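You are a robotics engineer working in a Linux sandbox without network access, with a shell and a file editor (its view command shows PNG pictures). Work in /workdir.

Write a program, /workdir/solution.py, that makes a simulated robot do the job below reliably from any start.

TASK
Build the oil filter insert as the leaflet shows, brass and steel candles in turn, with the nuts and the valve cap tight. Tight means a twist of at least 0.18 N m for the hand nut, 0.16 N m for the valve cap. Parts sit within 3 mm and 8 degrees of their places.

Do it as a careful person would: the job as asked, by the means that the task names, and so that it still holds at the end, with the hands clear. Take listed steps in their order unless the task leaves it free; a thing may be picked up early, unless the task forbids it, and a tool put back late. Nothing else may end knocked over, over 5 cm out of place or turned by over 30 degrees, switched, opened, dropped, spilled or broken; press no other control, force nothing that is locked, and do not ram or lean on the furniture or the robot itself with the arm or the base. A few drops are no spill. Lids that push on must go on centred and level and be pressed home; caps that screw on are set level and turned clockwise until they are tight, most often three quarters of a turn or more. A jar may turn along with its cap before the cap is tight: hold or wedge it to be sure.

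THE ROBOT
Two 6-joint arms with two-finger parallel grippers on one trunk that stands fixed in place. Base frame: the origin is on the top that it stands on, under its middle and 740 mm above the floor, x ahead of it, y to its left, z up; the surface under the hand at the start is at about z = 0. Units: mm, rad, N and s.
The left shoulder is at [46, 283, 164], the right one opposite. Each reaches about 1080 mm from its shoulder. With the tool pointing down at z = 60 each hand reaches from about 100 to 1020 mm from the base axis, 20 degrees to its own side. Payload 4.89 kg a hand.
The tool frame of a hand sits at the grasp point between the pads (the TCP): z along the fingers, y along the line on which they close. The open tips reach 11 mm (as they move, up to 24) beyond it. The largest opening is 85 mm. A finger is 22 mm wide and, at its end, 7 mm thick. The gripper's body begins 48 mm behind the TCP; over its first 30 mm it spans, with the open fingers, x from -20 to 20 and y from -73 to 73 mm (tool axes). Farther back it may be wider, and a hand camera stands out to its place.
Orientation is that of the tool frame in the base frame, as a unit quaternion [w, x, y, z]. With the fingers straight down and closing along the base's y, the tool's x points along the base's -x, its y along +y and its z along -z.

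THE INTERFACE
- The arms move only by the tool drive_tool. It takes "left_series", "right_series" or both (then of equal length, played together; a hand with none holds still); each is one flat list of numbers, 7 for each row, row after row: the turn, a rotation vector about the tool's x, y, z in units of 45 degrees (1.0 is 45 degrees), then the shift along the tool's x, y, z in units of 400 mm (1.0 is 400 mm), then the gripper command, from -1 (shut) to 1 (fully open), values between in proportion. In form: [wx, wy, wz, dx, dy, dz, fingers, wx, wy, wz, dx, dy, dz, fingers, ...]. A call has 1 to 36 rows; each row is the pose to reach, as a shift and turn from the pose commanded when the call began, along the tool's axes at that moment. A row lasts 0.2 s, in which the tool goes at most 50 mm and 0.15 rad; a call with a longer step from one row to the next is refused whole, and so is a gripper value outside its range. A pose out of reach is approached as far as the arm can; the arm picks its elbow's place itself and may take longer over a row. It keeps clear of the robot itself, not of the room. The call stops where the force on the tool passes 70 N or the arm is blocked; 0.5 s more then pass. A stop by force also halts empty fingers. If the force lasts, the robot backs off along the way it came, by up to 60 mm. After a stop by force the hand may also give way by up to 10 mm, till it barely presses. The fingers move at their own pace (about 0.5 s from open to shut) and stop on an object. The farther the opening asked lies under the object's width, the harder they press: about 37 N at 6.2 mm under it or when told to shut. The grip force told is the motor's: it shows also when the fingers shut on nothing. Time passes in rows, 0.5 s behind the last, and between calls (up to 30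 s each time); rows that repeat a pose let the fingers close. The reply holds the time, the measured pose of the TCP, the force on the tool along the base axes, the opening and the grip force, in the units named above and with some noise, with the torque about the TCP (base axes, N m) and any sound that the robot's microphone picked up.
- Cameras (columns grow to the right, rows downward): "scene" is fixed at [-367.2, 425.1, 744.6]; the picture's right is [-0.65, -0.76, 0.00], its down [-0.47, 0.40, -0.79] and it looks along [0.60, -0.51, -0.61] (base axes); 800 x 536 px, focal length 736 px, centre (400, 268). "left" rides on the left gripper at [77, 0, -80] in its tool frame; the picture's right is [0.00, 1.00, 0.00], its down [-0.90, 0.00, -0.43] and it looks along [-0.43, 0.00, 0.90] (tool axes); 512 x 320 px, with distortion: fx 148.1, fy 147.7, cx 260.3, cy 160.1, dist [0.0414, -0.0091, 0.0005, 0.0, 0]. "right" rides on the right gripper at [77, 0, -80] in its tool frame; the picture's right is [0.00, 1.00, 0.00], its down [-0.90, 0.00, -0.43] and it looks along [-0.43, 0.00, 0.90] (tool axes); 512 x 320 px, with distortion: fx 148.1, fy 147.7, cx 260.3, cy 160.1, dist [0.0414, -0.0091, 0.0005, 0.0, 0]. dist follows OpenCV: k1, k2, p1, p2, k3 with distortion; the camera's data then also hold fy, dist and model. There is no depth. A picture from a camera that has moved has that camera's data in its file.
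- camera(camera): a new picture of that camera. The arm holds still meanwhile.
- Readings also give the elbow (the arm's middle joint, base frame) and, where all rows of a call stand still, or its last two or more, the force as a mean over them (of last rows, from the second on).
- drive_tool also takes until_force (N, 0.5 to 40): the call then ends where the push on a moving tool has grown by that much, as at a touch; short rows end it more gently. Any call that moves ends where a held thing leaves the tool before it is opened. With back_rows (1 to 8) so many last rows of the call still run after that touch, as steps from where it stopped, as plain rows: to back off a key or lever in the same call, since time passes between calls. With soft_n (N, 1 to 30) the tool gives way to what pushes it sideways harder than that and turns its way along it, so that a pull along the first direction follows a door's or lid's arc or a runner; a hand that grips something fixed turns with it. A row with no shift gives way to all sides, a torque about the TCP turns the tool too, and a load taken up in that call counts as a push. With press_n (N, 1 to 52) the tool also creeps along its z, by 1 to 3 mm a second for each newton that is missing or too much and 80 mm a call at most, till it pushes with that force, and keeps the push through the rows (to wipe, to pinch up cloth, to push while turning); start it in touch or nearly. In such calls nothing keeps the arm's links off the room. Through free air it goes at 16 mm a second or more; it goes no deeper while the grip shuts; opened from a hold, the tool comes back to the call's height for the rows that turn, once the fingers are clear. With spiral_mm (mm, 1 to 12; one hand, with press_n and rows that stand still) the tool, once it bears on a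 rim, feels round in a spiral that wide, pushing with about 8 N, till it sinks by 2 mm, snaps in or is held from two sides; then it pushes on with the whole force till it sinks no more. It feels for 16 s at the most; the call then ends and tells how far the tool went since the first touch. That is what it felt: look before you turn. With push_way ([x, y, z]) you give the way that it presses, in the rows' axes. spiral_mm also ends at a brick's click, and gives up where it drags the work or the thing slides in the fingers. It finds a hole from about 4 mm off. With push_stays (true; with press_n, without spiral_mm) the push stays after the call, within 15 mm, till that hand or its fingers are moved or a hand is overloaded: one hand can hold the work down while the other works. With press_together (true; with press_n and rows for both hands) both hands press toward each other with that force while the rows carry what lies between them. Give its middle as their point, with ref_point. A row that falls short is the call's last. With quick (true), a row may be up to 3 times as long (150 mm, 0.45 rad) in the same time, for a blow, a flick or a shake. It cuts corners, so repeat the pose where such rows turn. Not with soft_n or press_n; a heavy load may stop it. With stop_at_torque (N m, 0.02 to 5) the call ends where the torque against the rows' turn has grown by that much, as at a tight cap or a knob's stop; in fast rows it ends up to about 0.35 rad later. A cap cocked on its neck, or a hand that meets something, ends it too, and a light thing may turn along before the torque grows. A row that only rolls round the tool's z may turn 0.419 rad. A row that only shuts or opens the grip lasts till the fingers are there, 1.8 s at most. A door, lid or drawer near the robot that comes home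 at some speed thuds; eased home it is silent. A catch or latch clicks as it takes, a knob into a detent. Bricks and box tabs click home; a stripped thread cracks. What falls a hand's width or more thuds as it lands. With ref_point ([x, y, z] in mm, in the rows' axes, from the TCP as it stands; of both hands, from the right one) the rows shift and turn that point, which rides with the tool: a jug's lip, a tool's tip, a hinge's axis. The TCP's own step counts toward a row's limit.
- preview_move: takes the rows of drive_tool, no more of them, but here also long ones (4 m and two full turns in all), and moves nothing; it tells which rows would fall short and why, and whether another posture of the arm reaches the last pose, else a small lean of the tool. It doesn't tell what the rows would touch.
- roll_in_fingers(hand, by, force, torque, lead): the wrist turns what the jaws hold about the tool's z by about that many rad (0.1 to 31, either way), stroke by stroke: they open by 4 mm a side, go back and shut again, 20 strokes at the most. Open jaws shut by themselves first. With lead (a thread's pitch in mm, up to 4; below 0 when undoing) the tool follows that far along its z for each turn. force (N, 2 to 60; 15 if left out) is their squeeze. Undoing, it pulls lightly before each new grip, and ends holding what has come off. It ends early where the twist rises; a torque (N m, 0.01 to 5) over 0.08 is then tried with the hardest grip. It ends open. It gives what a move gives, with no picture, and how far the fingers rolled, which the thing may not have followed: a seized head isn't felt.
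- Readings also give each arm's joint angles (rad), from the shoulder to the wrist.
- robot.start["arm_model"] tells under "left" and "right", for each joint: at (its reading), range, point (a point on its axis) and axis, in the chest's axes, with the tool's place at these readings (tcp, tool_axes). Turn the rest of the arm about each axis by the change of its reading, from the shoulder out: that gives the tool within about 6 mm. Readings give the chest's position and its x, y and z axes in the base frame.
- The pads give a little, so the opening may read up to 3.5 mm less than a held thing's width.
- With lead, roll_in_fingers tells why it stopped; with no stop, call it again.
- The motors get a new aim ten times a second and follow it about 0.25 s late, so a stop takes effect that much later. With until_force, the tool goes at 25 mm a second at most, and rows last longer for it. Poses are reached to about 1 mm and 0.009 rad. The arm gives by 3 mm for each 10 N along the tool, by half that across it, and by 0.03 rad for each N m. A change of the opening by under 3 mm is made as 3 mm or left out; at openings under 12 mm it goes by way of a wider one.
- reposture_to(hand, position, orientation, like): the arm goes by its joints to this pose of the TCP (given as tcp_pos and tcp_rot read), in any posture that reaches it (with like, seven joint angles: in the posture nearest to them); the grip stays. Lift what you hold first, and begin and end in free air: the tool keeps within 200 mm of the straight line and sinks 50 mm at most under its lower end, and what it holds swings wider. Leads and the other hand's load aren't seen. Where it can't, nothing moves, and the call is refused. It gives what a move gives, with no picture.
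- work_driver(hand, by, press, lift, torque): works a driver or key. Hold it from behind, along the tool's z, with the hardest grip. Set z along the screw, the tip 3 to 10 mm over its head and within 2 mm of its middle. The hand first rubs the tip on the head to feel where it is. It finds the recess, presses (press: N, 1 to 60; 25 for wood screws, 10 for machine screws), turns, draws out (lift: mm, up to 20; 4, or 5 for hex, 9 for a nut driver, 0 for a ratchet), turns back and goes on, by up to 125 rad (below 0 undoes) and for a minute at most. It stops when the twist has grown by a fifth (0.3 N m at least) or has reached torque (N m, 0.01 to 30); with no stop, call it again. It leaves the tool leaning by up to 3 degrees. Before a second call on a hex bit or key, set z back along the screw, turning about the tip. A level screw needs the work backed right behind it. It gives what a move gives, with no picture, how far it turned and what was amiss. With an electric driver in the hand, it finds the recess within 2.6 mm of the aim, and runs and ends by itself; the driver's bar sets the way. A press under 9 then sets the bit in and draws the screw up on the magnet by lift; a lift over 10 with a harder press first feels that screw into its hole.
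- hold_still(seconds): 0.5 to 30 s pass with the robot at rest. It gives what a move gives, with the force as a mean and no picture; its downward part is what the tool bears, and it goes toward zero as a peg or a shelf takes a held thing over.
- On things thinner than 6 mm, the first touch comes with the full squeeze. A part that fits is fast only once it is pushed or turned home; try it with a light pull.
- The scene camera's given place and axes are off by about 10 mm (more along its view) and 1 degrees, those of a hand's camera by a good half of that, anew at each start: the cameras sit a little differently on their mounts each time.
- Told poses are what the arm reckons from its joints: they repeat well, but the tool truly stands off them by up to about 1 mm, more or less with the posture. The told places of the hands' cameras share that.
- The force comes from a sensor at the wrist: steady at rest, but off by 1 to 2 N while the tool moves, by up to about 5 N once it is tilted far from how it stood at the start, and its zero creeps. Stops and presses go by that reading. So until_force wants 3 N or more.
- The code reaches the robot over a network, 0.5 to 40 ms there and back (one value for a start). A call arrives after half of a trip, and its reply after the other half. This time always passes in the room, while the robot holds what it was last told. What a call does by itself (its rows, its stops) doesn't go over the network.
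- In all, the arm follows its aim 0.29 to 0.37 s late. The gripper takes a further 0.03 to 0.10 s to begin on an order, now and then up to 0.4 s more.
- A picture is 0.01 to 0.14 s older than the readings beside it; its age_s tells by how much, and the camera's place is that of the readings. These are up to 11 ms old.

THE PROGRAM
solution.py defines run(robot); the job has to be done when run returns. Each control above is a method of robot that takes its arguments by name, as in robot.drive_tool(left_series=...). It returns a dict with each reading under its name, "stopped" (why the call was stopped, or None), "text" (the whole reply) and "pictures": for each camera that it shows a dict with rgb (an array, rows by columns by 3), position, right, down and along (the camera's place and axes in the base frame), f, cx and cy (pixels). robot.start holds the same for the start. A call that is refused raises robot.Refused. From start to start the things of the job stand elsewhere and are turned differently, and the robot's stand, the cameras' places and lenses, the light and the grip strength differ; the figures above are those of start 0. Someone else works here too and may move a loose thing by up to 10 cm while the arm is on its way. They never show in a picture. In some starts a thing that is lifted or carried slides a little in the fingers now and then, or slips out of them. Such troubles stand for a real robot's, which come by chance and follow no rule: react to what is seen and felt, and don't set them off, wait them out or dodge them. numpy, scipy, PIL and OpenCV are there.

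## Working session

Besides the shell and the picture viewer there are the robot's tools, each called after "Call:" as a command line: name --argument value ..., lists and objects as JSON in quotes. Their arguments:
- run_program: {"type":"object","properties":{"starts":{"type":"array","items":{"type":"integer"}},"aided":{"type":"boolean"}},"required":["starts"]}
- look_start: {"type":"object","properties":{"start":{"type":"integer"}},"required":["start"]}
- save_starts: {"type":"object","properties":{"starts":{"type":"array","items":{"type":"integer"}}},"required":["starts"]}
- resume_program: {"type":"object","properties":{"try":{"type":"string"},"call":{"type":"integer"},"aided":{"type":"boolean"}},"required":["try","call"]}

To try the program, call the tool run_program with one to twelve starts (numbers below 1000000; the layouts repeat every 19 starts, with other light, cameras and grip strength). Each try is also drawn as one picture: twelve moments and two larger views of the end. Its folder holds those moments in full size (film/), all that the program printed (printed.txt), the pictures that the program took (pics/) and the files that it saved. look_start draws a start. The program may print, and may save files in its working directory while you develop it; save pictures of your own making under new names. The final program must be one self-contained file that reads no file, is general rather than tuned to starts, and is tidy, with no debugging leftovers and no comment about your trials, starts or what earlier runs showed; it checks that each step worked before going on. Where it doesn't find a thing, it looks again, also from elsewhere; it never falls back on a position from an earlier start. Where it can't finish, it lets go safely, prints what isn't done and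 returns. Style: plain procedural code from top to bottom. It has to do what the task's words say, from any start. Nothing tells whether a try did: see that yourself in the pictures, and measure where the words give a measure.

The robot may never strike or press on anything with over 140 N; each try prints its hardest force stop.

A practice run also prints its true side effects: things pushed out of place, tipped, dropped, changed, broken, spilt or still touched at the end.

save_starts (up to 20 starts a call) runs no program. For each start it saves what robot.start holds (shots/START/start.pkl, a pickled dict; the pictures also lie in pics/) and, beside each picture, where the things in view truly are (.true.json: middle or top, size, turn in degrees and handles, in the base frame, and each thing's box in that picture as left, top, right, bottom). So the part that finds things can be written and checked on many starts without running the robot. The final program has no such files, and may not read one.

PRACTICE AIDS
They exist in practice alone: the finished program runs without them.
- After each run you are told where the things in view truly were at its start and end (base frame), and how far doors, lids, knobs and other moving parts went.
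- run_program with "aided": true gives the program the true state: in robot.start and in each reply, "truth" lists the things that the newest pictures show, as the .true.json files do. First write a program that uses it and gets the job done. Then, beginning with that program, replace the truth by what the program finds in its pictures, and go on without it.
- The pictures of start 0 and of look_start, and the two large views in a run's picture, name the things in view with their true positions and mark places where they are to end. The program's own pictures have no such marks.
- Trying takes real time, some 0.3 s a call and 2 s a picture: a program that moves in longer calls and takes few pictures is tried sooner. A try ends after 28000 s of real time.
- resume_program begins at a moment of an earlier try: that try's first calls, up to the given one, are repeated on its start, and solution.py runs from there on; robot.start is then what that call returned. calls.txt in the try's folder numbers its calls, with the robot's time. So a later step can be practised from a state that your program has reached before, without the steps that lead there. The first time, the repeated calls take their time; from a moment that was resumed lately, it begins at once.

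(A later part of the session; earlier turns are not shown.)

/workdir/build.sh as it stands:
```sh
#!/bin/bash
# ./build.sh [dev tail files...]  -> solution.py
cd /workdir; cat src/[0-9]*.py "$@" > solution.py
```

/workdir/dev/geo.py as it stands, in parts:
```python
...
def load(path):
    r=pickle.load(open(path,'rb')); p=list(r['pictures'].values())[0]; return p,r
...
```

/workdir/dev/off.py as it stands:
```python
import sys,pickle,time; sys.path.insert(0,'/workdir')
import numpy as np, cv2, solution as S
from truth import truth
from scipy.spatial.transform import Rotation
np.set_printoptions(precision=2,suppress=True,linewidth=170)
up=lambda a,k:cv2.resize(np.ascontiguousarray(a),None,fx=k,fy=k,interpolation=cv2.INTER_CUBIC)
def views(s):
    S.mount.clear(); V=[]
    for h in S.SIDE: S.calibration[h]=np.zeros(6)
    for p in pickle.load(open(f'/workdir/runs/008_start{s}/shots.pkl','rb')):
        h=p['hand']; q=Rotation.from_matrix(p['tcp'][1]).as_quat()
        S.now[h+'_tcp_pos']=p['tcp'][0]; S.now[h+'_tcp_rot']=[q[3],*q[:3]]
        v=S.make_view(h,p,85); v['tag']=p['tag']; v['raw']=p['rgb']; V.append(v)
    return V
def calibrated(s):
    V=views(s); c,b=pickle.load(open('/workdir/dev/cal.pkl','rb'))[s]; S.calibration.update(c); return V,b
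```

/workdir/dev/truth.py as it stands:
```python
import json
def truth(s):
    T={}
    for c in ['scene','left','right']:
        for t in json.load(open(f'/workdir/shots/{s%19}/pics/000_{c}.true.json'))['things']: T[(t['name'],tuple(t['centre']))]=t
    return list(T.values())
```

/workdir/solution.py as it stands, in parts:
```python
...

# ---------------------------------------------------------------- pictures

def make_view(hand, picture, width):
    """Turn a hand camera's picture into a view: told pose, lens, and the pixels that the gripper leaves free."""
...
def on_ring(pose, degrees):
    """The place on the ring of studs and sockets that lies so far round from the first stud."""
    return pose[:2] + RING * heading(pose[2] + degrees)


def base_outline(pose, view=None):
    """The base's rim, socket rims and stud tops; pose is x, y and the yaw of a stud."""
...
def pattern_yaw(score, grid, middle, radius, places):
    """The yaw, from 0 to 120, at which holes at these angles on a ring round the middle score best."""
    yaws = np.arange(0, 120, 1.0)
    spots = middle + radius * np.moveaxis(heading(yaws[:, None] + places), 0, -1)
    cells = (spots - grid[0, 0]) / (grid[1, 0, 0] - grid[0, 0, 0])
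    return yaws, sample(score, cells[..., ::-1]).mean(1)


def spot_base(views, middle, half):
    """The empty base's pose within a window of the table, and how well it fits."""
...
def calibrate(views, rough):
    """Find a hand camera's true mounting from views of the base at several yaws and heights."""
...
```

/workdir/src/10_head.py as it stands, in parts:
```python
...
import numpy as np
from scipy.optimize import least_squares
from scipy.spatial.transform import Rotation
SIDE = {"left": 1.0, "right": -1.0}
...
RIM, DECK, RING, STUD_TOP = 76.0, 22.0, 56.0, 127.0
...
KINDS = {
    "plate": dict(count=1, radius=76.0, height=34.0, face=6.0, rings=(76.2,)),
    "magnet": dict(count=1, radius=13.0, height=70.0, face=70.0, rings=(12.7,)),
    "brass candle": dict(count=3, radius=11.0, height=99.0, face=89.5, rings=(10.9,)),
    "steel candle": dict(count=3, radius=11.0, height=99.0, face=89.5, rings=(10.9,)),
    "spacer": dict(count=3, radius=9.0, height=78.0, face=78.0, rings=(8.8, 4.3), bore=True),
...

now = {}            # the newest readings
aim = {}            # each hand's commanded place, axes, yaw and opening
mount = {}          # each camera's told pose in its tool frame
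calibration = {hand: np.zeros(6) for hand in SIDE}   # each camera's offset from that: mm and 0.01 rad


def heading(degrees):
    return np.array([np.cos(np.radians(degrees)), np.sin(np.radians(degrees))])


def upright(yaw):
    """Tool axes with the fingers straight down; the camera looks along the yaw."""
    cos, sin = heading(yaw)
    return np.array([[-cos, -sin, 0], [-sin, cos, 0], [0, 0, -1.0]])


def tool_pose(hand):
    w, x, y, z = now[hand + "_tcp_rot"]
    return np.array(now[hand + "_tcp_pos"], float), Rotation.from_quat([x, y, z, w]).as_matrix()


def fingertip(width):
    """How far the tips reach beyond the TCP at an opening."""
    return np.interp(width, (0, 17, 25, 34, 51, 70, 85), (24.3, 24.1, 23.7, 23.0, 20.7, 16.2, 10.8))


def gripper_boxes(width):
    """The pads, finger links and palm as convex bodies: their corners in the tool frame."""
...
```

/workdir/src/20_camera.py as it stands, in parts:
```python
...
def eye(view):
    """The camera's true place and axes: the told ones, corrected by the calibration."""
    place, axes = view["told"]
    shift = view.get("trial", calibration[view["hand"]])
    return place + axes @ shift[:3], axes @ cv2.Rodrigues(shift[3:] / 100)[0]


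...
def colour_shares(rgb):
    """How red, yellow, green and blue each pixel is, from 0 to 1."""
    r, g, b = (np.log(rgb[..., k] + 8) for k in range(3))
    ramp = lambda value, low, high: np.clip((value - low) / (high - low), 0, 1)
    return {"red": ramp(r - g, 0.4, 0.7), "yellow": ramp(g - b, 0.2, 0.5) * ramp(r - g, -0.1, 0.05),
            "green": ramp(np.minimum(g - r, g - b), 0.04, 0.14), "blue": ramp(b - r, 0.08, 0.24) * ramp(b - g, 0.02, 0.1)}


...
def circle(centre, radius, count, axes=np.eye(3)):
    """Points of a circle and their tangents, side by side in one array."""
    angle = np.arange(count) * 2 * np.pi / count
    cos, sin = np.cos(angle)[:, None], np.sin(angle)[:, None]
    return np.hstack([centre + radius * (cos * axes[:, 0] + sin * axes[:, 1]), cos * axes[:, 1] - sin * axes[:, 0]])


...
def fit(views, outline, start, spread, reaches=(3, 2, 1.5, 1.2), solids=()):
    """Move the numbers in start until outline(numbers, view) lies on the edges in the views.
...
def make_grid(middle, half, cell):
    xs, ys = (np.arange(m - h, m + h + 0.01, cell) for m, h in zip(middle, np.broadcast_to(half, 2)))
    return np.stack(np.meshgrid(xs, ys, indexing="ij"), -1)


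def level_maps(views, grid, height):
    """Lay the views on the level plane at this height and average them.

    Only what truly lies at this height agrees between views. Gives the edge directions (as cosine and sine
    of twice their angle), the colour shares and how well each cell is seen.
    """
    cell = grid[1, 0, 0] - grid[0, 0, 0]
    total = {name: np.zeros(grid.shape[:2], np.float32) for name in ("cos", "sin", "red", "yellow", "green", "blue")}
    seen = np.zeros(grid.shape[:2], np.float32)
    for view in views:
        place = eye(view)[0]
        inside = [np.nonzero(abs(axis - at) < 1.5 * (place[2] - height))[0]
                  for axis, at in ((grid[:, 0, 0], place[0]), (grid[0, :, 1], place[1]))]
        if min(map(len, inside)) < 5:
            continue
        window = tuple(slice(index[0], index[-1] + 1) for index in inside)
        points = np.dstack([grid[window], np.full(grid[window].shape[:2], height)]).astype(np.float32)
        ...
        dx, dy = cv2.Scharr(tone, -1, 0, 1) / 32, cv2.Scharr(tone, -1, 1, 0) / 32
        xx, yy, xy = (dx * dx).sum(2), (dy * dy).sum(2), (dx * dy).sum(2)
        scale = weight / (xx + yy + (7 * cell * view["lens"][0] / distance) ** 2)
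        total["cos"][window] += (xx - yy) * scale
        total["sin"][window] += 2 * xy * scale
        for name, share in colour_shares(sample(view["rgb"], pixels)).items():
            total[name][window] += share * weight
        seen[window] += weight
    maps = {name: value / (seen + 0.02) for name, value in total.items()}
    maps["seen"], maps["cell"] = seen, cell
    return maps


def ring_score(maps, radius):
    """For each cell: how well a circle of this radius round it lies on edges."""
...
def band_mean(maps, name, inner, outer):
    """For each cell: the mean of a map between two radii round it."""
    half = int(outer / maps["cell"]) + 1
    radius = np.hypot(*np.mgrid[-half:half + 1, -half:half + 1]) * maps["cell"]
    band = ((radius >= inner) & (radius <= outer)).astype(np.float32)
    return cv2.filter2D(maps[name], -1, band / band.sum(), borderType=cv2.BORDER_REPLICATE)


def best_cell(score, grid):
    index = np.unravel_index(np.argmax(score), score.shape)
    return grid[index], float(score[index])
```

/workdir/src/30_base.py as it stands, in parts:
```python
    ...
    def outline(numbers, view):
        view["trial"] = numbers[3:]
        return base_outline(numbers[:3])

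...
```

View /workdir/dev/v1.png

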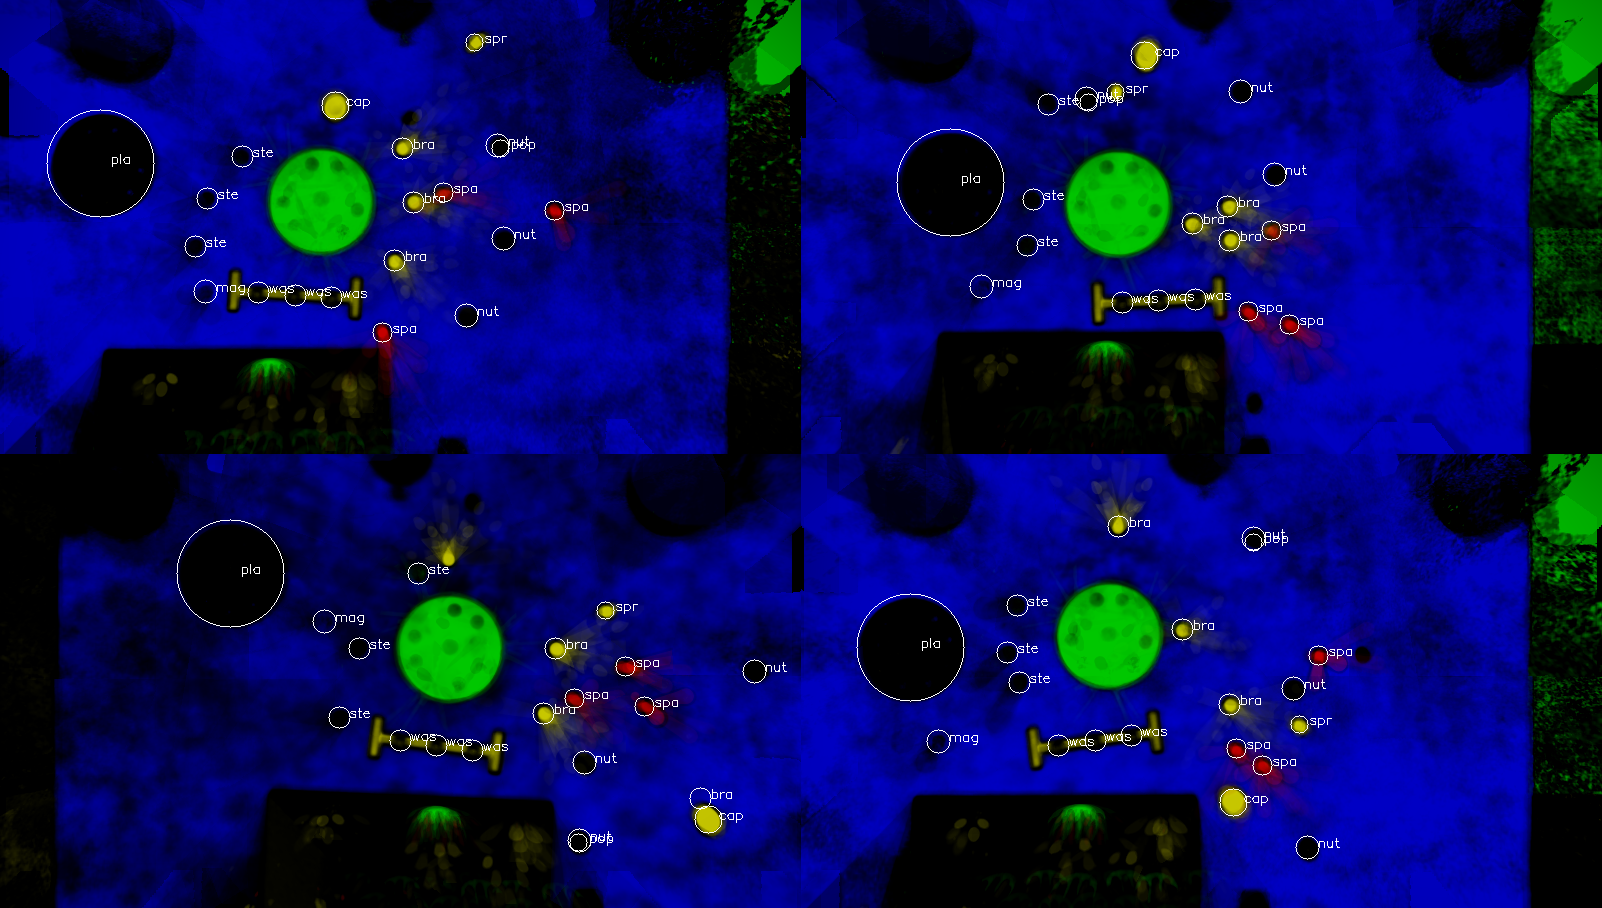

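```bash
cd /workdir; python3 - <<'EOF'
s=open('/workdir/src/20_camera.py').read()
s=s.replace('''    """How red, yellow, green and blue each pixel is, from 0 to 1."""
    r, g, b = (np.log(rgb[..., k] + 8) for k in range(3))
    ramp = lambda value, low, high: np.clip((value - low) / (high - low), 0, 1)
    return {"red": ramp(r - g, 0.4, 0.7), "yellow": ramp(g - b, 0.2, 0.5) * ramp(r - g, -0.1, 0.05),
            "green": ramp(np.minimum(g - r, g - b), 0.04, 0.14), "blue": ramp(b - r, 0.08, 0.24) * ramp(b - g, 0.02, 0.1)}
''','''    """How red, yellow, green and blue each pixel is, from 0 to 1, and how light, as a logarithm."""
    r, g, b = (np.log(np.maximum(rgb[..., k], 0) + 8) for k in range(3))
    return {"red": ramp(r - g, 0.4, 0.7), "yellow": ramp(g - b, 0.2, 0.5) * ramp(r - g, -0.1, 0.05),
            "green": ramp(np.minimum(g - r, g - b), 0.04, 0.14), "blue": ramp(b - r, 0.08, 0.24) * ramp(b - g, 0.02, 0.1),
            "light": (r + g) / 2 - 4.5}
''')
s=s.replace('''    total = {name: np.zeros(grid.shape[:2], np.float32) for name in ("cos", "sin", "red", "yellow", "green", "blue")}
''','''    names = ("cos", "sin", "red", "yellow", "green", "blue", "light")
    total = {name: np.zeros(grid.shape[:2], np.float32) for name in names}
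''')
s=s.replace("(seen + 0.02)","(seen + 0.01)")
open('/workdir/src/20_camera.py','w').write(s)
s=open('/workdir/src/10_head.py').read()
s=s.replace('''def heading(''','''def ramp(value, low, high):
    """0 at low, 1 at high and beyond."""
    return np.clip((value - low) / (high - low), 0, 1)


def heading(''',1)
open('/workdir/src/10_head.py','w').write(s)
EOF
cat > src/40_parts.py <<'EOF'

# ---------------------------------------------------------------- finding the loose parts

def part_outline(kind, foot, axes, view):
    """The edges of a round part whose foot is here and whose axis is the third of the axes."""
    shape = KINDS[kind]
    radius, axis = shape["radius"], axes[:, 2]
    lines = [circle(foot + shape["face"] * axis, r, int(12 + 1.6 * r), axes) for r in shape["rings"]]
    if "candle" in kind:
        lines.append(circle(foot + shape["height"] * axis, 2.0, 10, axes))
    weight = [np.ones(len(line)) for line in lines]
    if kind != "washer":
        toward = axes.T @ (eye(view)[0] - foot)
        away = np.hypot(*toward[:2])
        bearing, flank = np.arctan2(toward[1], toward[0]), np.arccos(radius / max(away, radius))
        heights = np.arange(3, shape["face"] - 2, 3.0)[:, None]
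        for angle in (bearing - flank, bearing + flank):
            rim = foot + radius * axes[:, :2] @ (np.cos(angle), np.sin(angle))
            lines.append(np.hstack([rim + heights * axis, np.tile(axis, (len(heights), 1))]))
            weight.append(np.full(len(heights), 0.7 * (away > 2 * radius)))
        lines.append(circle(foot, radius, 32, axes))
        weight.append(0.5 * (away > 2 * radius) * (np.cos(np.arange(32) * np.pi / 16 - bearing) > 0.4))
    return np.vstack(lines), np.concatenate(weight)


def plate_outline(foot, axes, view=None):
    """The top plate's rim, its nine holes and the mouth of its neck; the first axis points to a stud hole."""
    face = foot + PLATE * axes[:, 2]
    lines = [circle(face, RIM, 100, axes), circle(foot + KINDS["plate"]["height"] * axes[:, 2], 8.45, 24, axes)]
    for degrees in range(0, 360, 40):
        lines.append(circle(face + RING * axes[:, :2] @ heading(degrees), TIP_HOLE if degrees % 120 else STUD_HOLE, 16, axes))
    line = np.vstack(lines)
    return line, np.ones(len(line))


def spun(yaw):
    return Rotation.from_euler("z", yaw, degrees=True).as_matrix()


def fit_standing(views, kind, place, solids=(), reaches=(2.5, 2, 1.5, 1.2)):
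    """Refine where a standing part is (x, y); also gives the support of its outline."""
    rest = KINDS[kind].get("rest", 0)
    return fit(views, lambda at, view: part_outline(kind, np.r_[at, rest], np.eye(3), view), place, (5, 5), reaches, solids)


def kind_maps(views, grid, kind, cache):
    """For each cell of the grid: how well the edges, and how well the colours, suit a part of this kind standing there."""
    def level(height):
        if height not in cache:
            cache[height] = level_maps(views, grid, height)
        return cache[height]

    shape = KINDS[kind]
    radius, face = shape["radius"], level(shape["face"] + shape.get("rest", 0))
    edges = np.mean([ring_score(face, r) for r in shape["rings"]], 0).clip(0)
    inner = shape["rings"][1] + 1.5 if shape.get("bore") else 0
    top = {name: band_mean(face, name, inner, radius - 1.5) for name in ("red", "yellow", "green", "blue", "light")}
    contrast = top["light"] - band_mean(level(0), "light", radius + 6, radius + 20)
    grey = ramp(top["red"] + top["yellow"] + top["green"], 0.7, 0.3)
    colours = ramp(top["blue"], 0.9, 0.5)
    if kind != "plate":
        colours *= ramp(band_mean(level(0), "blue", radius + 6, radius + 20), 0.05, 0.25)
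    if kind == "brass candle":
        colours *= ramp(band_mean(level(45), "yellow", 0, 7), 0.2, 0.6) * ramp(band_mean(level(75), "yellow", 0, 7), 0.05, 0.2)
    elif kind == "steel candle":
        body = [band_mean(level(45), name, 0, 7) for name in ("red", "yellow", "green", "blue")]
        colours *= grey * ramp(sum(body[:3]), 0.5, 0.2) * ramp(body[3], 1.0, 0.7)
    elif kind == "magnet":
        colours *= grey * ramp(contrast, -0.1, -0.4) * ramp(band_mean(level(45), "blue", 0, 9), 0.9, 0.5)
    elif kind == "spacer":
        colours *= ramp(top["red"], 0.1, 0.5) * ramp(band_mean(level(45), "red", 0, 6), 0.1, 0.5)
    elif kind in ("spring", "cap"):
        beside = np.maximum(band_mean(face, "yellow", radius + 3, radius + 7), band_mean(level(45), "yellow", 0, 7))
        colours *= ramp(top["yellow"], 0.3, 0.8) * ramp(beside, 0.9, 0.45)
    elif kind == "washer":
        colours *= ramp(band_mean(face, "yellow", 13, 24), 0.02, 0.1) * ramp(top["yellow"] + top["green"], 0.8, 0.4)
    elif kind == "nut":
        colours *= grey * ramp(top["light"] - band_mean(face, "light", 0, 2.5), 0.0, 0.2) * ramp(contrast, -0.7, -0.4)
    elif kind == "poppet":
        solid = band_mean(face, "light", 0, 3) - band_mean(face, "light", 10, 12)
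        colours *= grey * ramp(solid, 0.1, 0.45) * ramp(contrast, 0.1, 0.45)
    else:
        colours *= grey
    return edges, colours


def detect(views, middle, half, wanted, taken):
    """Find standing parts in a window of the table: wanted gives how many of each kind, taken lists solids to skip.

    The likeliest sighting claims its spot first. Returns (kind, place, score) for each.
    """
    grid, cache, sightings = make_grid(middle, np.add(half, 30), 1.5), {}, []
    for kind, count in wanted.items():
        edges, colours = kind_maps(views, grid, kind, cache)
        score = edges * colours * (abs(grid - middle) <= half).all(2)
        for x, y, radius, _, _ in taken:
            score[np.linalg.norm(grid - (x, y), axis=2) < radius + KINDS[kind]["radius"] - 4] = 0
        for _ in range(count + 3):
            place, value = best_cell(score, grid)
            if value < 0.1:
                break
            suit = best_cell(colours * (score == score.max()), grid)[1]
            score[np.linalg.norm(grid - place, axis=2) < 20] = 0
            near = sorted(views, key=lambda view: np.linalg.norm(eye(view)[0][:2] - place))[:7]
            place, support = fit_standing(near, kind, place, taken, (2, 1.5, 1.2))
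            sightings.append((kind, place, np.sqrt(value * suit * support)))
    found = []
    for kind, place, score in sorted(sightings, key=lambda sighting: (sighting[0] != "plate", -sighting[2])):
        free = all(np.linalg.norm(place - other) > KINDS[kind]["radius"] + KINDS[name]["radius"] - 4 for name, other, _ in found)
        if free and score > SURE and sum(name == kind for name, _, _ in found) < wanted[kind]:
            found.append((kind, place, score))
    return found
EOF
sed -i 's/^RIM, DECK, RING, STUD_TOP = .*/RIM, DECK, RING, STUD_TOP = 76.0, 22.0, 56.0, 127.0\nPLATE, STUD_HOLE, TIP_HOLE = 6.0, 4.5, 6.0\nSURE = 0.25/' src/10_head.py
./build.sh; cd dev; cat > t_det.py <<'EOF'
from off import *
N={'plate':'filter top plate','magnet':'magnet core','brass candle':'brass filter candle','steel candle':'steel filter candle','spacer':'spacer tube','washer':'thick washer','poppet':'valve poppet','nut':'hand nut','spring':'valve spring','cap':'-'}
S.SURE=0.01; out={}
for s in range(10):
    V,b=calibrated(s); t0=time.time(); T=truth(s); line=''
    F=S.detect(V,(350,0),(320,580),{k:v['count']+1 for k,v in S.KINDS.items() },[(b[0],b[1],76,0,22)]); out[s]=[]
    for k,sh in S.KINDS.items():
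        P=[(p,v) for n,p,v in F if n==k]+[(np.zeros(2),0)]*4; n=sh['count']; out[s]+=[(k,p) for p,_ in P[:n]]
        miss=[t['centre'][:2] for t in T if t['name']==N[k] and min(np.linalg.norm(p-t['centre'][:2]) for p,_ in P[:n])>4]
        line+=' %s %.2f/%.2f%s'%(k[:4],P[n-1][1],P[n][1],' MISS%s'%miss if miss else '')
    print(s,line,'%.0fs'%(time.time()-t0))
pickle.dump(out,open('parts.pkl','wb'))
EOF
python3 t_det.py
```

```text
0  plat 0.87/0.30 magn 0.58/0.15 bras 0.60/0.00 stee 0.55/0.20 spac 0.72/0.00 wash 0.53/0.18 nut 0.71/0.00 popp 0.60/0.21 spri 0.72/0.00 cap 0.54/0.00 9s
1  plat 0.88/0.29 magn 0.68/0.18 bras 0.58/0.00 stee 0.52/0.19 spac 0.72/0.00 wash 0.51/0.18 nut 0.67/0.24 popp 0.66/0.18 spri 0.64/0.00 cap 0.75/0.00 9s
2  plat 0.90/0.31 magn 0.58/0.15 bras 0.48/0.17 stee 0.55/0.20 spac 0.79/0.00 wash 0.54/0.15 nut 0.45/0.29 popp 0.85/0.21 spri 0.69/0.00 cap 0.67/0.00 9s
3  plat 0.87/0.27 magn 0.37/0.16 bras 0.68/0.10 stee 0.56/0.20 spac 0.78/0.00 wash 0.49/0.17 nut 0.68/0.29 popp 0.83/0.23 spri 0.75/0.00 cap 0.71/0.00 8s
4  plat 0.89/0.32 magn 0.66/0.15 bras 0.61/0.08 stee 0.56/0.16 spac 0.70/0.00 wash 0.48/0.18 nut 0.77/0.27 popp 0.77/0.20 spri 0.52/0.00 cap 0.74/0.00 9s
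5  plat 0.89/0.31 magn 0.64/0.18 bras 0.61/0.23 stee 0.52/0.25 spac 0.77/0.00 wash 0.46/0.15 nut 0.69/0.30 popp 0.83/0.24 spri 0.67/0.00 cap 0.66/0.00 9s
6  plat 0.88/0.29 magn 0.50/0.19 bras 0.57/0.00 stee 0.41/0.15 spac 0.60/0.00 wash 0.50/0.12 nut 0.66/0.25 popp 0.69/0.15 spri 0.62/0.00 cap 0.48/0.00 9s
7  plat 0.90/0.29 magn 0.24/0.14 bras 0.55/0.00 stee 0.48/0.24 spac 0.62/0.00 wash 0.49/0.14 nut 0.57/0.27 popp 0.86/0.18 spri 0.63/0.00 cap 0.47/0.00 9s
8  plat 0.87/0.31 magn 0.68/0.18 bras 0.66/0.14 stee 0.57/0.19 spac 0.78/0.00 wash 0.37/0.18 nut 0.78/0.30 popp 0.84/0.25 spri 0.81/0.00 cap 0.64/0.00 9s
9  plat 0.89/0.28 magn 0.21/0.16 MISS[[322.0, -291.0]] bras 0.41/0.00 stee 0.46/0.38 spac 0.69/0.00 wash 0.36/0.16 nut 0.50/0.29 popp 0.77/0.13 spri 0.82/0.00 cap 0.63/0.00 9s
```

```bash
cd /workdir
python3 - <<'EOF'
s=open('/workdir/src/40_parts.py').read()
s=s.replace('''        colours *= grey * ramp(contrast, -0.1, -0.4) * ramp(band_mean(level(45), "blue", 0, 9), 0.9, 0.5)
''','''        body = band_mean(level(30), "light", 0, 9) - band_mean(level(0), "light", 25, 45)
        colours *= grey * ramp(np.minimum(body, contrast), -0.05, -0.3) * ramp(band_mean(level(30), "blue", 0, 9), 1.0, 0.7)
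''')
open('/workdir/src/40_parts.py','w').write(s)
s=open('/workdir/src/10_head.py').read()
for k,d in(('plate',-2.5),('magnet',22),('brass candle',20),('steel candle',20),('spacer',22),('washer',5),('nut',11),('poppet',7),('spring',8),('cap',16)):
    i=s.index('"%s": dict('%k); j=s.index('rings=',i); s=s[:j]+'grip=%.1f, '%d+s[j:]
s=s.replace('''calibration = {hand''','''job = {"base": None, "loose": [], "built": [], "rack": [], "room": None, "hand": None, "held": None}
calibration = {hand''')
s=s.replace("SURE = 0.25","SURE = 0.33\nSAFE = 150.0        # nothing of the job stands higher than this")
open('/workdir/src/10_head.py','w').write(s)
EOF
cat > src/50_motion.py <<'EOF'

# ---------------------------------------------------------------- moving
# A pose is x, y, z of the TCP, then yaw, pitch and roll; with no pitch and roll the fingers point straight down.

def pose_at(place, z, yaw, pitch=0.0, roll=0.0):
    return np.array([place[0], place[1], z, yaw, pitch, roll], float)


def pose_axes(pose):
    return upright(pose[3]) @ Rotation.from_rotvec([pose[5], pose[4], 0], degrees=True).as_matrix()


def pose_of(place, axes, near_yaw):
    """The pose with this place and these axes whose yaw is nearest to the one given."""
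    down = np.array([0, 0, -1.0])
    level = Rotation.align_vectors([down], [axes[:, 2]])[0].as_matrix() @ axes
    yaw = near_yaw + (np.degrees(np.arctan2(-level[1, 0], -level[0, 0])) - near_yaw + 180) % 360 - 180
    roll, pitch, _ = Rotation.from_matrix(upright(yaw).T @ axes).as_rotvec(degrees=True)
    return np.r_[place, yaw, pitch, roll]


def shoulder(hand):
    return np.array([60.0, 420.0 * SIDE[hand]])


def arm_yaw(hand, place):
    """The yaw at which the last joint is in the middle of its range, with the hand over this place."""
    dx, dy = place[:2] - shoulder(hand)
    return np.degrees(np.arctan2(dy, dx) + SIDE[hand] * np.arcsin(min(1.0, 133 / np.hypot(dx, dy))))


def adopt_readings(hand):
    """Take the measured pose as the commanded one, as the robot does after a stop."""
    place, axes = tool_pose(hand)
    joints = now[hand + "_joint angles"]
    aim[hand].update(place=place, axes=axes, pose=pose_of(place, axes, SIDE[hand] * np.degrees(joints[6] - joints[0])))


def rows_for(hand, poses):
    rows = []
    for pose in poses:
        turn = Rotation.from_matrix(aim[hand]["axes"].T @ pose_axes(pose)).as_rotvec() / (np.pi / 4)
        shift = aim[hand]["axes"].T @ (pose[:3] - aim[hand]["place"]) / 400
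        rows += [*turn, *shift, aim[hand]["width"] / 42.6 - 1]
    return {hand + "_series": [float(value) for value in rows]}


def between(start, waypoints, step, turn):
    """Poses along the waypoints, at most so many mm and degrees apart."""
    poses = []
    for end in waypoints:
        count = int(np.ceil(max(np.linalg.norm((end - start)[:3]) / step, np.linalg.norm((end - start)[3:]) / turn, 0.5)))
        poses += [start + (end - start) * (k + 1) / count for k in range(count)]
        start = end
    return poses


def move(robot, hand, *waypoints, step=42.0, **options):
    """Drive a hand through the waypoints. True if it got there with nothing stopping it."""
    poses = between(aim[hand]["pose"], waypoints, step, 7.5)
    poses.append(poses[-1])
    while poses:
        count = 36
        while abs(np.array(poses[:count])[:, 3] - aim[hand]["pose"][3]).max() > 170:
            count -= 1
        batch, poses = poses[:count], poses[count:]
        reply = robot.drive_tool(**rows_for(hand, batch), **options)
        now.update(reply)
        end = batch[-1]
        place, axes = tool_pose(hand)
        error = Rotation.from_matrix(pose_axes(end).T @ axes).as_rotvec()
        if reply["stopped"] or np.linalg.norm(place - end[:3]) > 6 or np.linalg.norm(error) > 0.04:
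            log("stop", hand, end, place, reply["stopped"], now[hand + "_wrist_force"])
            adopt_readings(hand)
            return False
        # The arm lands a little off its aim each time; the readings slowly correct the belief about that aim.
        trust = 0.3 if np.linalg.norm(end[:3] - aim[hand]["pose"][:3]) > 10 and not poses and not options else 0.0
        aim[hand].update(pose=end, place=end[:3] + trust * (place - end[:3]),
                         axes=pose_axes(end) @ Rotation.from_rotvec(trust * error).as_matrix())
    return True


def shifted(hand, dx=0.0, dy=0.0, dz=0.0):
    return aim[hand]["pose"] + (dx, dy, dz, 0, 0, 0)


def set_fingers(robot, hand, width):
    """Open or shut the fingers on the spot; gives the opening that they came to."""
    aim[hand]["width"] = float(np.clip(width, 0, 85.2))
    now.update(robot.drive_tool(**{hand + "_series": [0, 0, 0, 0, 0, 0, aim[hand]["width"] / 42.6 - 1]}))
    return now[hand + "_width"]


def route(hand, pose, hang):
    """Waypoints to a pose by way of a height at which what hangs so far under the TCP clears everything."""
    start = aim[hand]["pose"]
    low = SAFE + hang
    first, last = start.copy(), pose.copy()
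    first[2], last[2] = max(start[2], low), max(pose[2], low)
    way = [first, last, pose]
    # Swing round the arm's own column instead of passing close by it.
    line = last[:2] - first[:2]
    share = np.clip((shoulder(hand) - first[:2]) @ line / max(line @ line, 1), 0, 1)
    middle = first + share * (last - first)
    away = middle[:2] - shoulder(hand)
    if 0 < share < 1 and np.linalg.norm(away) < 290:
        middle[:2] = shoulder(hand) + away * 290 / np.linalg.norm(away)
        way.insert(1, middle)
    return [point for k, point in enumerate(way) if np.abs(point - ([start] + way)[k]).max() > 0.01] or [pose]


def reachable(robot, hand, waypoints):
    try:
        poses = between(aim[hand]["pose"], waypoints, 400, 80)
        return "fall short" not in robot.preview_move(**rows_for(hand, poses))["text"]
    except robot.Refused:
        return False


def park(robot, hand):
    return move(robot, hand, *route(hand, pose_at((390, 470 * SIDE[hand]), 440, 0), 60))


def take_turn(robot, hand):
    """Make this the working hand; the other one gets out of its way."""
    if job["hand"] not in (None, hand):
        park(robot, job["hand"])
    job["hand"] = hand


def look(robot, hand):
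    return make_view(hand, robot.camera(camera=hand)["pictures"][hand], now[hand + "_width"])


# ---------------------------------------------------------------- what stands in the way

def built_place(kind, degrees):
    return job["base"][:2] if degrees is None else on_ring(job["base"], degrees)


def filter_solids():
    """The base and what is built on it, as upright cylinders (x, y, radius, foot, top)."""
    solids = [(*job["base"][:2], RIM - 1, 0, DECK - 1)]
    solids += [(*on_ring(job["base"], degrees), 4, DECK, STUD_TOP - 1) for degrees in (0, 120, 240)]
    for kind, degrees in job["built"]:
        place, seat = built_place(kind, degrees), SEATS[kind]
        solids.append((*place, KINDS[kind]["radius"] - 0.5, seat, seat + KINDS[kind]["face"] - 1))
        if kind == "plate" or "candle" in kind:
            solids.append((*place, 12 if kind == "plate" else 3, seat, seat + KINDS[kind]["height"] - 1))
    return solids


def loose_solids(but=None):
    solids = []
    for part in job["loose"]:
        shape = KINDS[part["kind"]]
        if part is not but:
            rest = shape.get("rest", 0)
            solids.append((*part["place"], shape["radius"], rest, rest + shape["face"]))
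            solids.append((*part["place"], 14 if part["kind"] == "plate" else 4, rest, rest + shape["height"]))
    return solids


def fixed_solids():
    """The washers' rack, the camera mast and the arms' columns."""
    mast = [(0, 0, 50, 0, 70), (45, 0, 35, 0, 115), (-20, 0, 30, 0, 600)]
    return job["rack"] + mast + [(*shoulder(hand), radius, 0, top) for hand in SIDE for radius, top in ((78, 30), (62, 230))]


def gripper_points(width):
    """Points all over the gripper, its camera and the wrist, in the tool frame."""
    bodies = gripper_boxes(width)
    for x, y, z in (((45, 105), (-25, 25), (-66, -110)), ((-38, 38), (-55, 55), (-70, -130)), ((-40, 40), (-40, 40), (-130, -280))):
        bodies.append(np.array([(a, b, c) for c in z for b in y for a in x]))
    shares = np.linspace(0, 1, 5)
    blend = np.stack([1 - shares, shares], 1)
    return np.vstack([np.einsum("ai,bj,ck,ijkd->abcd", blend, blend, blend, body.reshape(2, 2, 2, 3)).reshape(-1, 3)
                      for body in bodies])


def clearance(pose, hull, solids):
    """The least gap between the points of the hull, at this pose and on the way down to it, and the things round it."""
    points = pose[:3] + hull @ pose_axes(pose).T
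    solids = np.array([solid for solid in solids if np.hypot(*(solid[:2] - pose[:2])) < solid[2] + 220] + [(0, 0, 0, 0, 0)])
    beside = np.linalg.norm(points[:, None, :2] - solids[:, :2], axis=2) - solids[:, 2]
    gap = np.maximum(beside, points[:, 2:] - solids[:, 4]).min()
    if job["room"] is not None:
        corner, cell, leaning, standing = job["room"]
        for gaps, slope in ((leaning, 0.45), (standing, 0.0)):
            cells = np.clip((points[:, :2] - points[:, 2:] * (slope, 0) - corner) / cell, 0, np.subtract(gaps.shape, 1))
            gap = min(gap, gaps[tuple(cells.astype(int).T)].min())
    return gap


def map_room(views):
    """Note how far each spot is from the leaflet, which leans back, and from the post and wall behind the table."""
    grid = make_grid((560, 0), (260, 700), 4.0)
    maps = level_maps(views, grid, 0.0)
    covered = (maps["blue"] < 0.2) & (maps["seen"] > 0.02)
    for x, y, radius, _, _ in filter_solids() + loose_solids() + job["rack"]:
        covered &= np.linalg.norm(grid - (x, y), axis=2) > radius + 5
    covered = cv2.morphologyEx(covered.astype(np.uint8), cv2.MORPH_OPEN, np.ones((7, 7), np.uint8)) > 0
    table = np.median(maps["light"][maps["blue"] > 0.6])
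    behind = grid[..., 0] > 620
    leaning = covered & (maps["light"] > table - 0.3) & (grid[..., 0] > 480)
    standing = covered & ~leaning & behind
    standing = cv2.morphologyEx(standing.astype(np.uint8), cv2.MORPH_OPEN, np.ones((7, 7), np.uint8)) > 0
    gaps = [4.0 * (distance_transform_edt(~blocked) - distance_transform_edt(blocked)) if blocked.any()
            else np.full(blocked.shape, 99.0) for blocked in (leaning, standing)]
    job["room"] = (grid[0, 0], 4.0, *gaps)


def map_rack():
    """The rack is a rail under the washers with a cross foot at each end."""
    places = np.array([part["place"] for part in job["loose"] if part["kind"] == "washer"])
    if len(places) == 3:
        middle = places.mean(0)
        along = np.linalg.svd(places - middle)[2][0]
        across = along[::-1] * (-1, 1)
        spots = [middle + k * along for k in range(-84, 85, 6)]
        spots += [middle + end * along + k * across for end in (-88, 88) for k in range(-24, 25, 8)]
        job["rack"] = [(*spot, 6.5, 0, 14) for spot in spots]
EOF
cat > src/60_survey.py <<'EOF'

# ---------------------------------------------------------------- looking over the table

def look_from(robot, hand, poses):
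    """Views from those of the poses that the hand can reach."""
    take_turn(robot, hand)
    views = []
    for pose in poses:
        way = route(hand, pose, 25)
        if reachable(robot, hand, way) and move(robot, hand, *way):
            views.append(look(robot, hand))
    return views


def sweep(robot, hand, z):
    """Views of this hand's half of the table."""
    stops = ((340, 400, 90), (520, 420, 0), (520, 190, 0), (470, -20, -50), (320, 20, -60), (200, 120, -80), (290, 210, 20))
    return look_from(robot, hand, [pose_at((x, y * SIDE[hand]), z, yaw * SIDE[hand]) for x, y, yaw in stops])


def survey(robot):
    """Calibrate both cameras on the base and find every part."""
    views = []
    for hand, side in SIDE.items():
        own = sweep(robot, hand, 215)
        for attempt in range(3):
            rough = spot_base(own, (320, 0), (230, 400))[0][:2]
            yaw = arm_yaw(hand, rough)
            stops = [(0, 0, 165, 120), (0, 0, 165, 0), (0, 0, 165, -120), (60, 70, 245, -60), (0, -70, 245, 60)]
            close = look_from(robot, hand, [pose_at(rough + (dx, dy), z, yaw + turn * side) for dx, dy, z, turn in stops])
            pose, support = calibrate(close, rough) if len(close) > 3 else (None, 0)
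            log("calibrated", hand, pose, support, calibration[hand])
            if support > 0.5:
                break
            calibration[hand] = np.zeros(6)
            own = sweep(robot, hand, 260 + 40 * attempt)
        else:
            return False
        job["base"] = pose
        views += own + close
    found = detect(views, (350, 0), (330, 620), {kind: shape["count"] for kind, shape in KINDS.items()}, filter_solids()[:1])
    job["loose"] = [{"kind": kind, "place": place} for kind, place, _ in found]
    log("found", [(kind, place.round(), round(score, 2)) for kind, place, score in found])
    map_rack()
    map_room(views)
    return True
EOF
cat > src/70_pick.py <<'EOF'

# ---------------------------------------------------------------- picking up

def grip_width(kind):
    return 28.0 if kind == "plate" else 2 * KINDS[kind]["radius"]


def grip_height(kind):
    """How far the TCP is over a part's foot when it is held."""
    return KINDS[kind]["face"] - KINDS[kind]["grip"] + fingertip(grip_width(kind))


def grasp_pose(part, yaw):
    return pose_at(part["place"], KINDS[part["kind"]].get("rest", 0) + grip_height(part["kind"]), yaw)


def plan_grasp(robot, parts):
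    """Choose among these parts the part, hand, yaw and opening with the most room that the arm can reach."""
    options = []
    for part in parts:
        solids = filter_solids() + loose_solids(part) + fixed_solids()
        for play in (12, 7):
            width = grip_width(part["kind"]) + play
            hull = gripper_points(width)
            for hand in SIDE:
                reach = np.linalg.norm(part["place"] - shoulder(hand))
                if not 170 < reach < 930:
                    continue
                middle = arm_yaw(hand, part["place"])
                for yaw in middle + np.arange(-150, 151, 10):
                    gap = clearance(grasp_pose(part, yaw), hull, solids)
                    effort = (abs(yaw - aim[hand]["pose"][3]) + abs(yaw - middle)) / 150 + (hand != job["hand"])
                    awkward = 6 * ramp(reach, 300, 200) + 4 * ramp(reach, 650, 900) + 2 * (play < 10)
                    options.append((min(gap, 12) + 0.1 * min(gap, 30) - effort - awkward, gap, part, hand, yaw, width))
    options.sort(key=lambda option: -option[0])
    refused = []
    for _, gap, part, hand, yaw, width in options:
        if gap < -2 or len(refused) > 14 or any(part is p and hand == h and abs(yaw - y) < 35 for p, h, y in refused):
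            continue
        take_turn(robot, hand)
        if reachable(robot, hand, route(hand, grasp_pose(part, yaw), 25 + grip_height(part["kind"]))):
            log("grasp", part["kind"], part["place"], hand, round(yaw), width, "gap", round(gap, 1), "refused", len(refused))
            return part, hand, yaw, width
        refused.append((part, hand, yaw))
    return None


def pick(robot, kind):
    """Find a part of this kind, take it and lift it. True if the working hand then holds it."""
    plan = plan_grasp(robot, [part for part in job["loose"] if part["kind"] == kind])
    if plan is None:
        return False
    part, hand, yaw, width = plan
    aim[hand]["width"] = width
    shape = KINDS[kind]
    solids = filter_solids() + loose_solids(part)
    hover = pose_at(part["place"], SAFE + 25, yaw)
    if not move(robot, hand, *route(hand, hover, 25)):
        return False
    views = [look(robot, hand)]
    place, support = fit_standing(views, kind, part["place"], solids, (4, 3, 2, 1.5, 1.2))
    log(" hover", place - part["place"], support)
    part["place"] = place
    over = pose_at(place, shape.get("rest", 0) + shape["height"] + 34, yaw)
    if not move(robot, hand, over):
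        return False
    views.append(look(robot, hand))
    place, support = fit_standing(views[1:], kind, place, solids)
    log(" over", place - part["place"], support)
    part["place"] = place
    spin = 0.0
    if kind == "plate":
        spin = plate_spin(views, place)
    if not move(robot, hand, pose_at(place, over[2] - 2, yaw), grasp_pose(part, yaw), step=5, until_force=6):
        return False
    opening = set_fingers(robot, hand, 0)
    tool, axes = tool_pose(hand)
    foot = axes.T @ (np.r_[place, shape.get("rest", 0)] - tool)
    log(" shut", opening, now[hand + "_finger_force"], foot)
    foot[1] = 0
    job["held"] = {"kind": kind, "foot": foot, "axes": axes.T @ spun(spin), "opening": opening}
    job["loose"] = [other for other in job["loose"] if other is not part]
    move(robot, hand, shifted(hand, dz=20), step=10)
    log(" lifted", now[hand + "_width"], now[hand + "_wrist_force"], measure_held(look(robot, hand)))
    return True


def plate_spin(views, place):
    """The yaw of one of the stud holes of the plate that lies here; they are the three smallest of its nine."""
    grid = make_grid(place, RIM, 1.0)
    maps = level_maps(views, grid, PLATE)
    small, large = ring_score(maps, STUD_HOLE), ring_score(maps, TIP_HOLE)
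    yaws, studs = pattern_yaw(small - large, grid, place, RING, np.array([0, 120, 240]))
    _, holes = pattern_yaw(small + large, grid, place, RING, np.arange(0, 360, 40))
    return yaws[np.argmax(studs + 2 * holes)]


def held_pose(tool):
    """The held part's foot and axes in the base frame."""
    return tool[0] + tool[1] @ job["held"]["foot"], tool[1] @ job["held"]["axes"]


def measure_held(view):
    """See how the part sits in the fingers now. Gives the support of its outline."""
    held, (tool, axes) = job["held"], view["tool"]
    kind = held["kind"]

    def placed(change):
        turn = Rotation.from_rotvec(change[3:], degrees=True).as_matrix()
        return pivot + change[:3] + turn @ (held["foot"] - pivot), turn @ held["axes"]

    def outline(change, view):
        foot, own = placed(change)
        if kind == "plate":
            return plate_outline(tool + axes @ foot, axes @ own)
        return part_outline(kind, tool + axes @ foot, axes @ own, view)

    pivot = np.array([0, 0, fingertip(grip_width(kind)) - 6])
    change, support = fit([view], outline, np.zeros(6), (1, 0.5, 1, 0.5, 1, 2 * (kind == "plate")), (3, 2, 1.5, 1.2, 1.2))
    held["foot"], held["axes"] = placed(change)
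    log("  held", change, held["foot"], support)
    return support
EOF
cat > src/80_place.py <<'EOF'

# ---------------------------------------------------------------- putting in place

def has_plate():
    return ("plate", None) in job["built"]


def filter_outline(pose, view):
    """The edges of the filter as it is built so far that tell where it stands."""
    if has_plate():
        line = plate_outline(np.r_[pose[:2], SEATS["plate"]], spun(pose[2]))[0]
        line = np.vstack([line] + [circle(np.r_[on_ring(pose, degrees), STUD_TOP], 2.85, 20) for degrees in (0, 120, 240)])
    else:
        line = base_outline(pose)[0]
    return line, np.ones(len(line))


def held_solids(view):
    if job["held"] is None:
        return []
    shape, foot = KINDS[job["held"]["kind"]], held_pose(view["tool"])[0]
    return [(*foot[:2], shape["radius"] + 1.5, foot[2], foot[2] + shape["face"])]


def refit_filter(view, reaches=(3, 2, 1.5, 1.2)):
    """Bring the filter's pose up to date from a view. Gives the support of its outline."""
    solids = [(x, y, radius + 1.5, foot, top) for x, y, radius, foot, top in filter_solids()[1:]] + loose_solids() + held_solids(view)
    pose, support = fit([view], filter_outline, job["base"], (3, 3, 3), reaches, solids)
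    log("  filter", pose - job["base"], support)
    if support > 0.3:
        job["base"] = pose
    return support


def carrying_pose(place, z, yaw):
    """The tool's pose at about this yaw that holds the part upright with its foot at this place and height."""
    held = job["held"]
    axes = Rotation.align_vectors([(0, 0, 1)], [upright(yaw) @ held["axes"][:, 2]])[0].as_matrix() @ upright(yaw)
    return pose_of(np.r_[place, z] - axes @ held["foot"], axes, yaw)


def plan_placing(robot, hand, kind, degrees):
    """The yaw with the most room for the hand at the part's seat."""
    place, options = built_place(kind, degrees), []
    hull = gripper_points(grip_width(kind) + 8)
    solids = [solid for solid in filter_solids() if np.hypot(*(solid[:2] - place)) > 1] + loose_solids() + fixed_solids()
    middle = arm_yaw(hand, place)
    yaws = middle + np.arange(-150, 151, 10)
    if kind == "plate":
        yaws = [yaw for yaw in plate_yaw(0) + np.arange(-480, 481, 120) if abs(yaw - middle) < 150]
    for yaw in yaws:
        gap = clearance(carrying_pose(place, SEATS[kind], yaw), hull, solids)
        facing = heading(yaw) @ (job["base"][:2] - place) / RING
        options.append((min(gap, 7) + 1.5 * facing - abs(yaw - aim[hand]["pose"][3]) / 200, gap, yaw))
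    for _, gap, yaw in sorted(options, reverse=True)[:10]:
        if reachable(robot, hand, route(hand, carrying_pose(place, SEATS[kind], yaw), job["held"]["foot"][2])):
            log("place", kind, degrees, round(yaw), "gap", round(gap, 1))
            return yaw
    return None


def plate_yaw(near):
    """The tool's yaw, nearest to the one given, at which the held plate's stud holes are over the studs."""
    hole = upright(0) @ job["held"]["axes"][:, 0]
    return near + (job["base"][2] - np.degrees(np.arctan2(hole[1], hole[0])) - near + 60) % 120 - 60


def foot_height(hand):
    return held_pose(tool_pose(hand))[0][2]


def bring_over(robot, hand, kind, degrees):
    """Carry the held part to just over its seat and line it up by sight. Gives the yaw, or None."""
    yaw = plan_placing(robot, hand, kind, degrees)
    if yaw is None:
        return None
    high = carrying_pose(built_place(kind, degrees), SAFE + 5, yaw)
    if not move(robot, hand, *route(hand, high, job["held"]["foot"][2])):
        return None
    view = look(robot, hand)
    measure_held(view)
    if kind != "plate":
        refit_filter(view)
    if MOUTHS[kind] < 100:
        move(robot, hand, carrying_pose(built_place(kind, degrees), MOUTHS[kind] + 8, yaw), step=25)
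        view = look(robot, hand)
        measure_held(view)
        refit_filter(view)
    if kind == "plate":
        yaw = plate_yaw(yaw)
    move(robot, hand, carrying_pose(built_place(kind, degrees), MOUTHS[kind] + 3, yaw), step=15)
    return yaw


def insert(robot, hand, kind, degrees, yaw):
    place = built_place(kind, degrees)
    log("  off", held_pose(tool_pose(hand))[0] - np.r_[place, MOUTHS[kind]])
    floor = max(SEATS[kind] - 2, LOWEST.get(kind, 0))
    move(robot, hand, carrying_pose(place, max(floor, MOUTHS[kind] - 12), yaw), step=1.5, until_force=6)
    log("  first", held_pose(tool_pose(hand))[0] - np.r_[place, 0], now[hand + "_wrist_force"])
    if foot_height(hand) > MOUTHS[kind] - 4:
        reply = robot.drive_tool(**rows_for(hand, [aim[hand]["pose"]] * 3), press_n=8, spiral_mm=2.5)
        now.update(reply)
        adopt_readings(hand)
        log("  spiral", reply["stopped"], reply["text"].split("\n")[-1], held_pose(tool_pose(hand))[0] - np.r_[place, 0], now[hand + "_wrist_force"], now["clock"])
    if foot_height(hand) > floor + 3:
        move(robot, hand, shifted(hand, dz=floor - foot_height(hand)), step=4, until_force=10)
        log("  second", held_pose(tool_pose(hand))[0] - np.r_[place, 0], now[hand + "_wrist_force"])


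def release(robot, hand):
    kind = job["held"]["kind"]
    set_fingers(robot, hand, grip_width(kind) + 8)
    job["held"] = None
    move(robot, hand, shifted(hand, dz=25), step=10)
    move(robot, hand, pose_at(aim[hand]["pose"], max(SAFE + 30, aim[hand]["pose"][2] + 5), aim[hand]["pose"][3]))


def fit_part(robot, kind, degrees):
    if kind == "plate":
        for view in look_from(robot, "right", [pose_at(job["base"], 185, arm_yaw("right", job["base"]))]):
            refit_filter(view)
    if not pick(robot, kind):
        return False
    hand = job["hand"]
    yaw = bring_over(robot, hand, kind, degrees)
    if yaw is None:
        return False
    insert(robot, hand, kind, degrees, yaw)
    release(robot, hand)
    job["built"].append((kind, degrees))
    refit_filter(look(robot, hand))
    return True
EOF
cat > src/90_run.py <<'EOF'

# ---------------------------------------------------------------- the job

def begin(robot):
    now.update(robot.start)
    for hand in SIDE:
        aim[hand] = {"width": 85.2}
        adopt_readings(hand)
    for hand in SIDE:
        move(robot, hand, shifted(hand, dz=max(0, 350 - aim[hand]["pose"][2])))
    for hand in sorted(SIDE, key=lambda hand: -aim[hand]["pose"][1] * SIDE[hand]):
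        park(robot, hand)
    return survey(robot)


def build(robot):
    for kind, degrees in STEPS[len(job["built"]):]:
        checkpoint()
        if not fit_part(robot, kind, degrees):
            return


def run(robot):
    if begin(robot):
        build(robot)
EOF
python3 - <<'EOF'
s=open('/workdir/src/10_head.py').read()
s=s.replace("from scipy.optimize","from scipy.ndimage import distance_transform_edt\nfrom scipy.optimize")
s=s.replace('''now = {} ''','''# The height of each part's foot when it is home, and where it first meets its socket or stud.
SEATS = {"magnet": 12.0, "brass candle": 10.5, "steel candle": 10.5, "spacer": 22.0, "plate": 100.0,
         "washer": 106.0, "nut": 110.0, "poppet": 106.0, "spring": 122.0, "cap": 122.0}
MOUTHS = {"magnet": 22.0, "brass candle": 22.0, "steel candle": 22.0, "spacer": 127.0, "plate": 127.0,
          "washer": 127.0, "nut": 127.0, "poppet": 134.0, "spring": 134.0, "cap": 134.0}
LOWEST = {}

# The leaflet's order. The angles count anticlockwise from a stud; None is the middle.
STEPS = [("magnet", None)]
for part_kind, first in (("brass candle", 40), ("steel candle", 80), ("spacer", 0)):
    STEPS += [(part_kind, first + 120 * k) for k in range(3)]
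STEPS += [("plate", None)] + [(part_kind, 120 * k) for part_kind in ("washer", "nut") for k in range(3)]
STEPS += [("poppet", None), ("spring", None), ("cap", None)]

now = {} ''',1)
open('/workdir/src/10_head.py','w').write(s)
EOF
cat > dev/tail.py <<'EOF'


# ======== development only
import pickle, time, os, traceback
np.set_printoptions(precision=2, suppress=True, linewidth=200)
DEV = {"calls": 0, "t0": time.time(), "file": None}
def log(*a):
    if DEV["file"] is None: DEV["file"] = open("log.txt", "w")
    print("[%d]" % DEV["calls"], *[("%.2f" % x if isinstance(x, (float, np.floating)) else x) for x in a], file=DEV["file"], flush=True)
def checkpoint(tag=None):
    name = "cp%s.pkl" % (tag or len(job["built"]))
    pickle.dump((DEV["calls"], {k: v for k, v in now.items() if k != "pictures"}, aim, mount, job, calibration), open(name, "wb"))
    log("== checkpoint", name, "clock", now.get("clock"), "real %.0f" % (time.time() - DEV["t0"]))
class Counted:
    def __init__(s, r): s.r = r; s.start = r.start; s.Refused = r.Refused
    def __getattr__(s, n):
        def f(**k):
            DEV["calls"] += 1
            r = getattr(s.r, n)(**k)
            extra = {a: b for a, b in r.items() if "sound" in a or "heard" in a}
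            if extra: log("SOUND", extra)
            return r
        return f
_look = look
def look(robot, hand):
    v = _look(robot, hand)
    pickle.dump(({k: (x.round().astype(np.uint8) if k == "rgb" else x) for k, x in v.items() if k not in ("tone", "free", "rgb")}, DEV["calls"], job, calibration), open("v%04d.pkl" % DEV["calls"], "wb"))
    return v
def restore(path):
    c, n, a, m, j, cal = pickle.load(open(path, "rb"))
    DEV["calls"] = c; now.update(n); aim.update(a); mount.update(m); job.update(j); calibration.update(cal)
_run = run
def run(robot):
    _run(Counted(robot))
    log("end clock", now.get("clock"), "real %.0f" % (time.time() - DEV["t0"]))
    checkpoint("end")
EOF
cat > dev/x.py <<'EOF'
STEPS[:] = STEPS[:11]
EOF
./build.sh dev/tail.py dev/x.py; cd dev; python3 t_det.py | cut -c1-40
```

```text
0  plat 0.87/0.30 magn 0.58/0.15 bras 0.
1  plat 0.88/0.29 magn 0.69/0.18 bras 0.
2  plat 0.90/0.31 magn 0.70/0.18 bras 0.
3  plat 0.87/0.27 magn 0.69/0.16 bras 0.
4  plat 0.89/0.32 magn 0.66/0.14 bras 0.
5  plat 0.89/0.31 magn 0.59/0.18 bras 0.
6  plat 0.88/0.29 magn 0.52/0.19 bras 0.
7  plat 0.90/0.29 magn 0.66/0.15 bras 0.
8  plat 0.87/0.31 magn 0.68/0.18 bras 0.
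9  plat 0.89/0.28 magn 0.56/0.30 bras 0.
```

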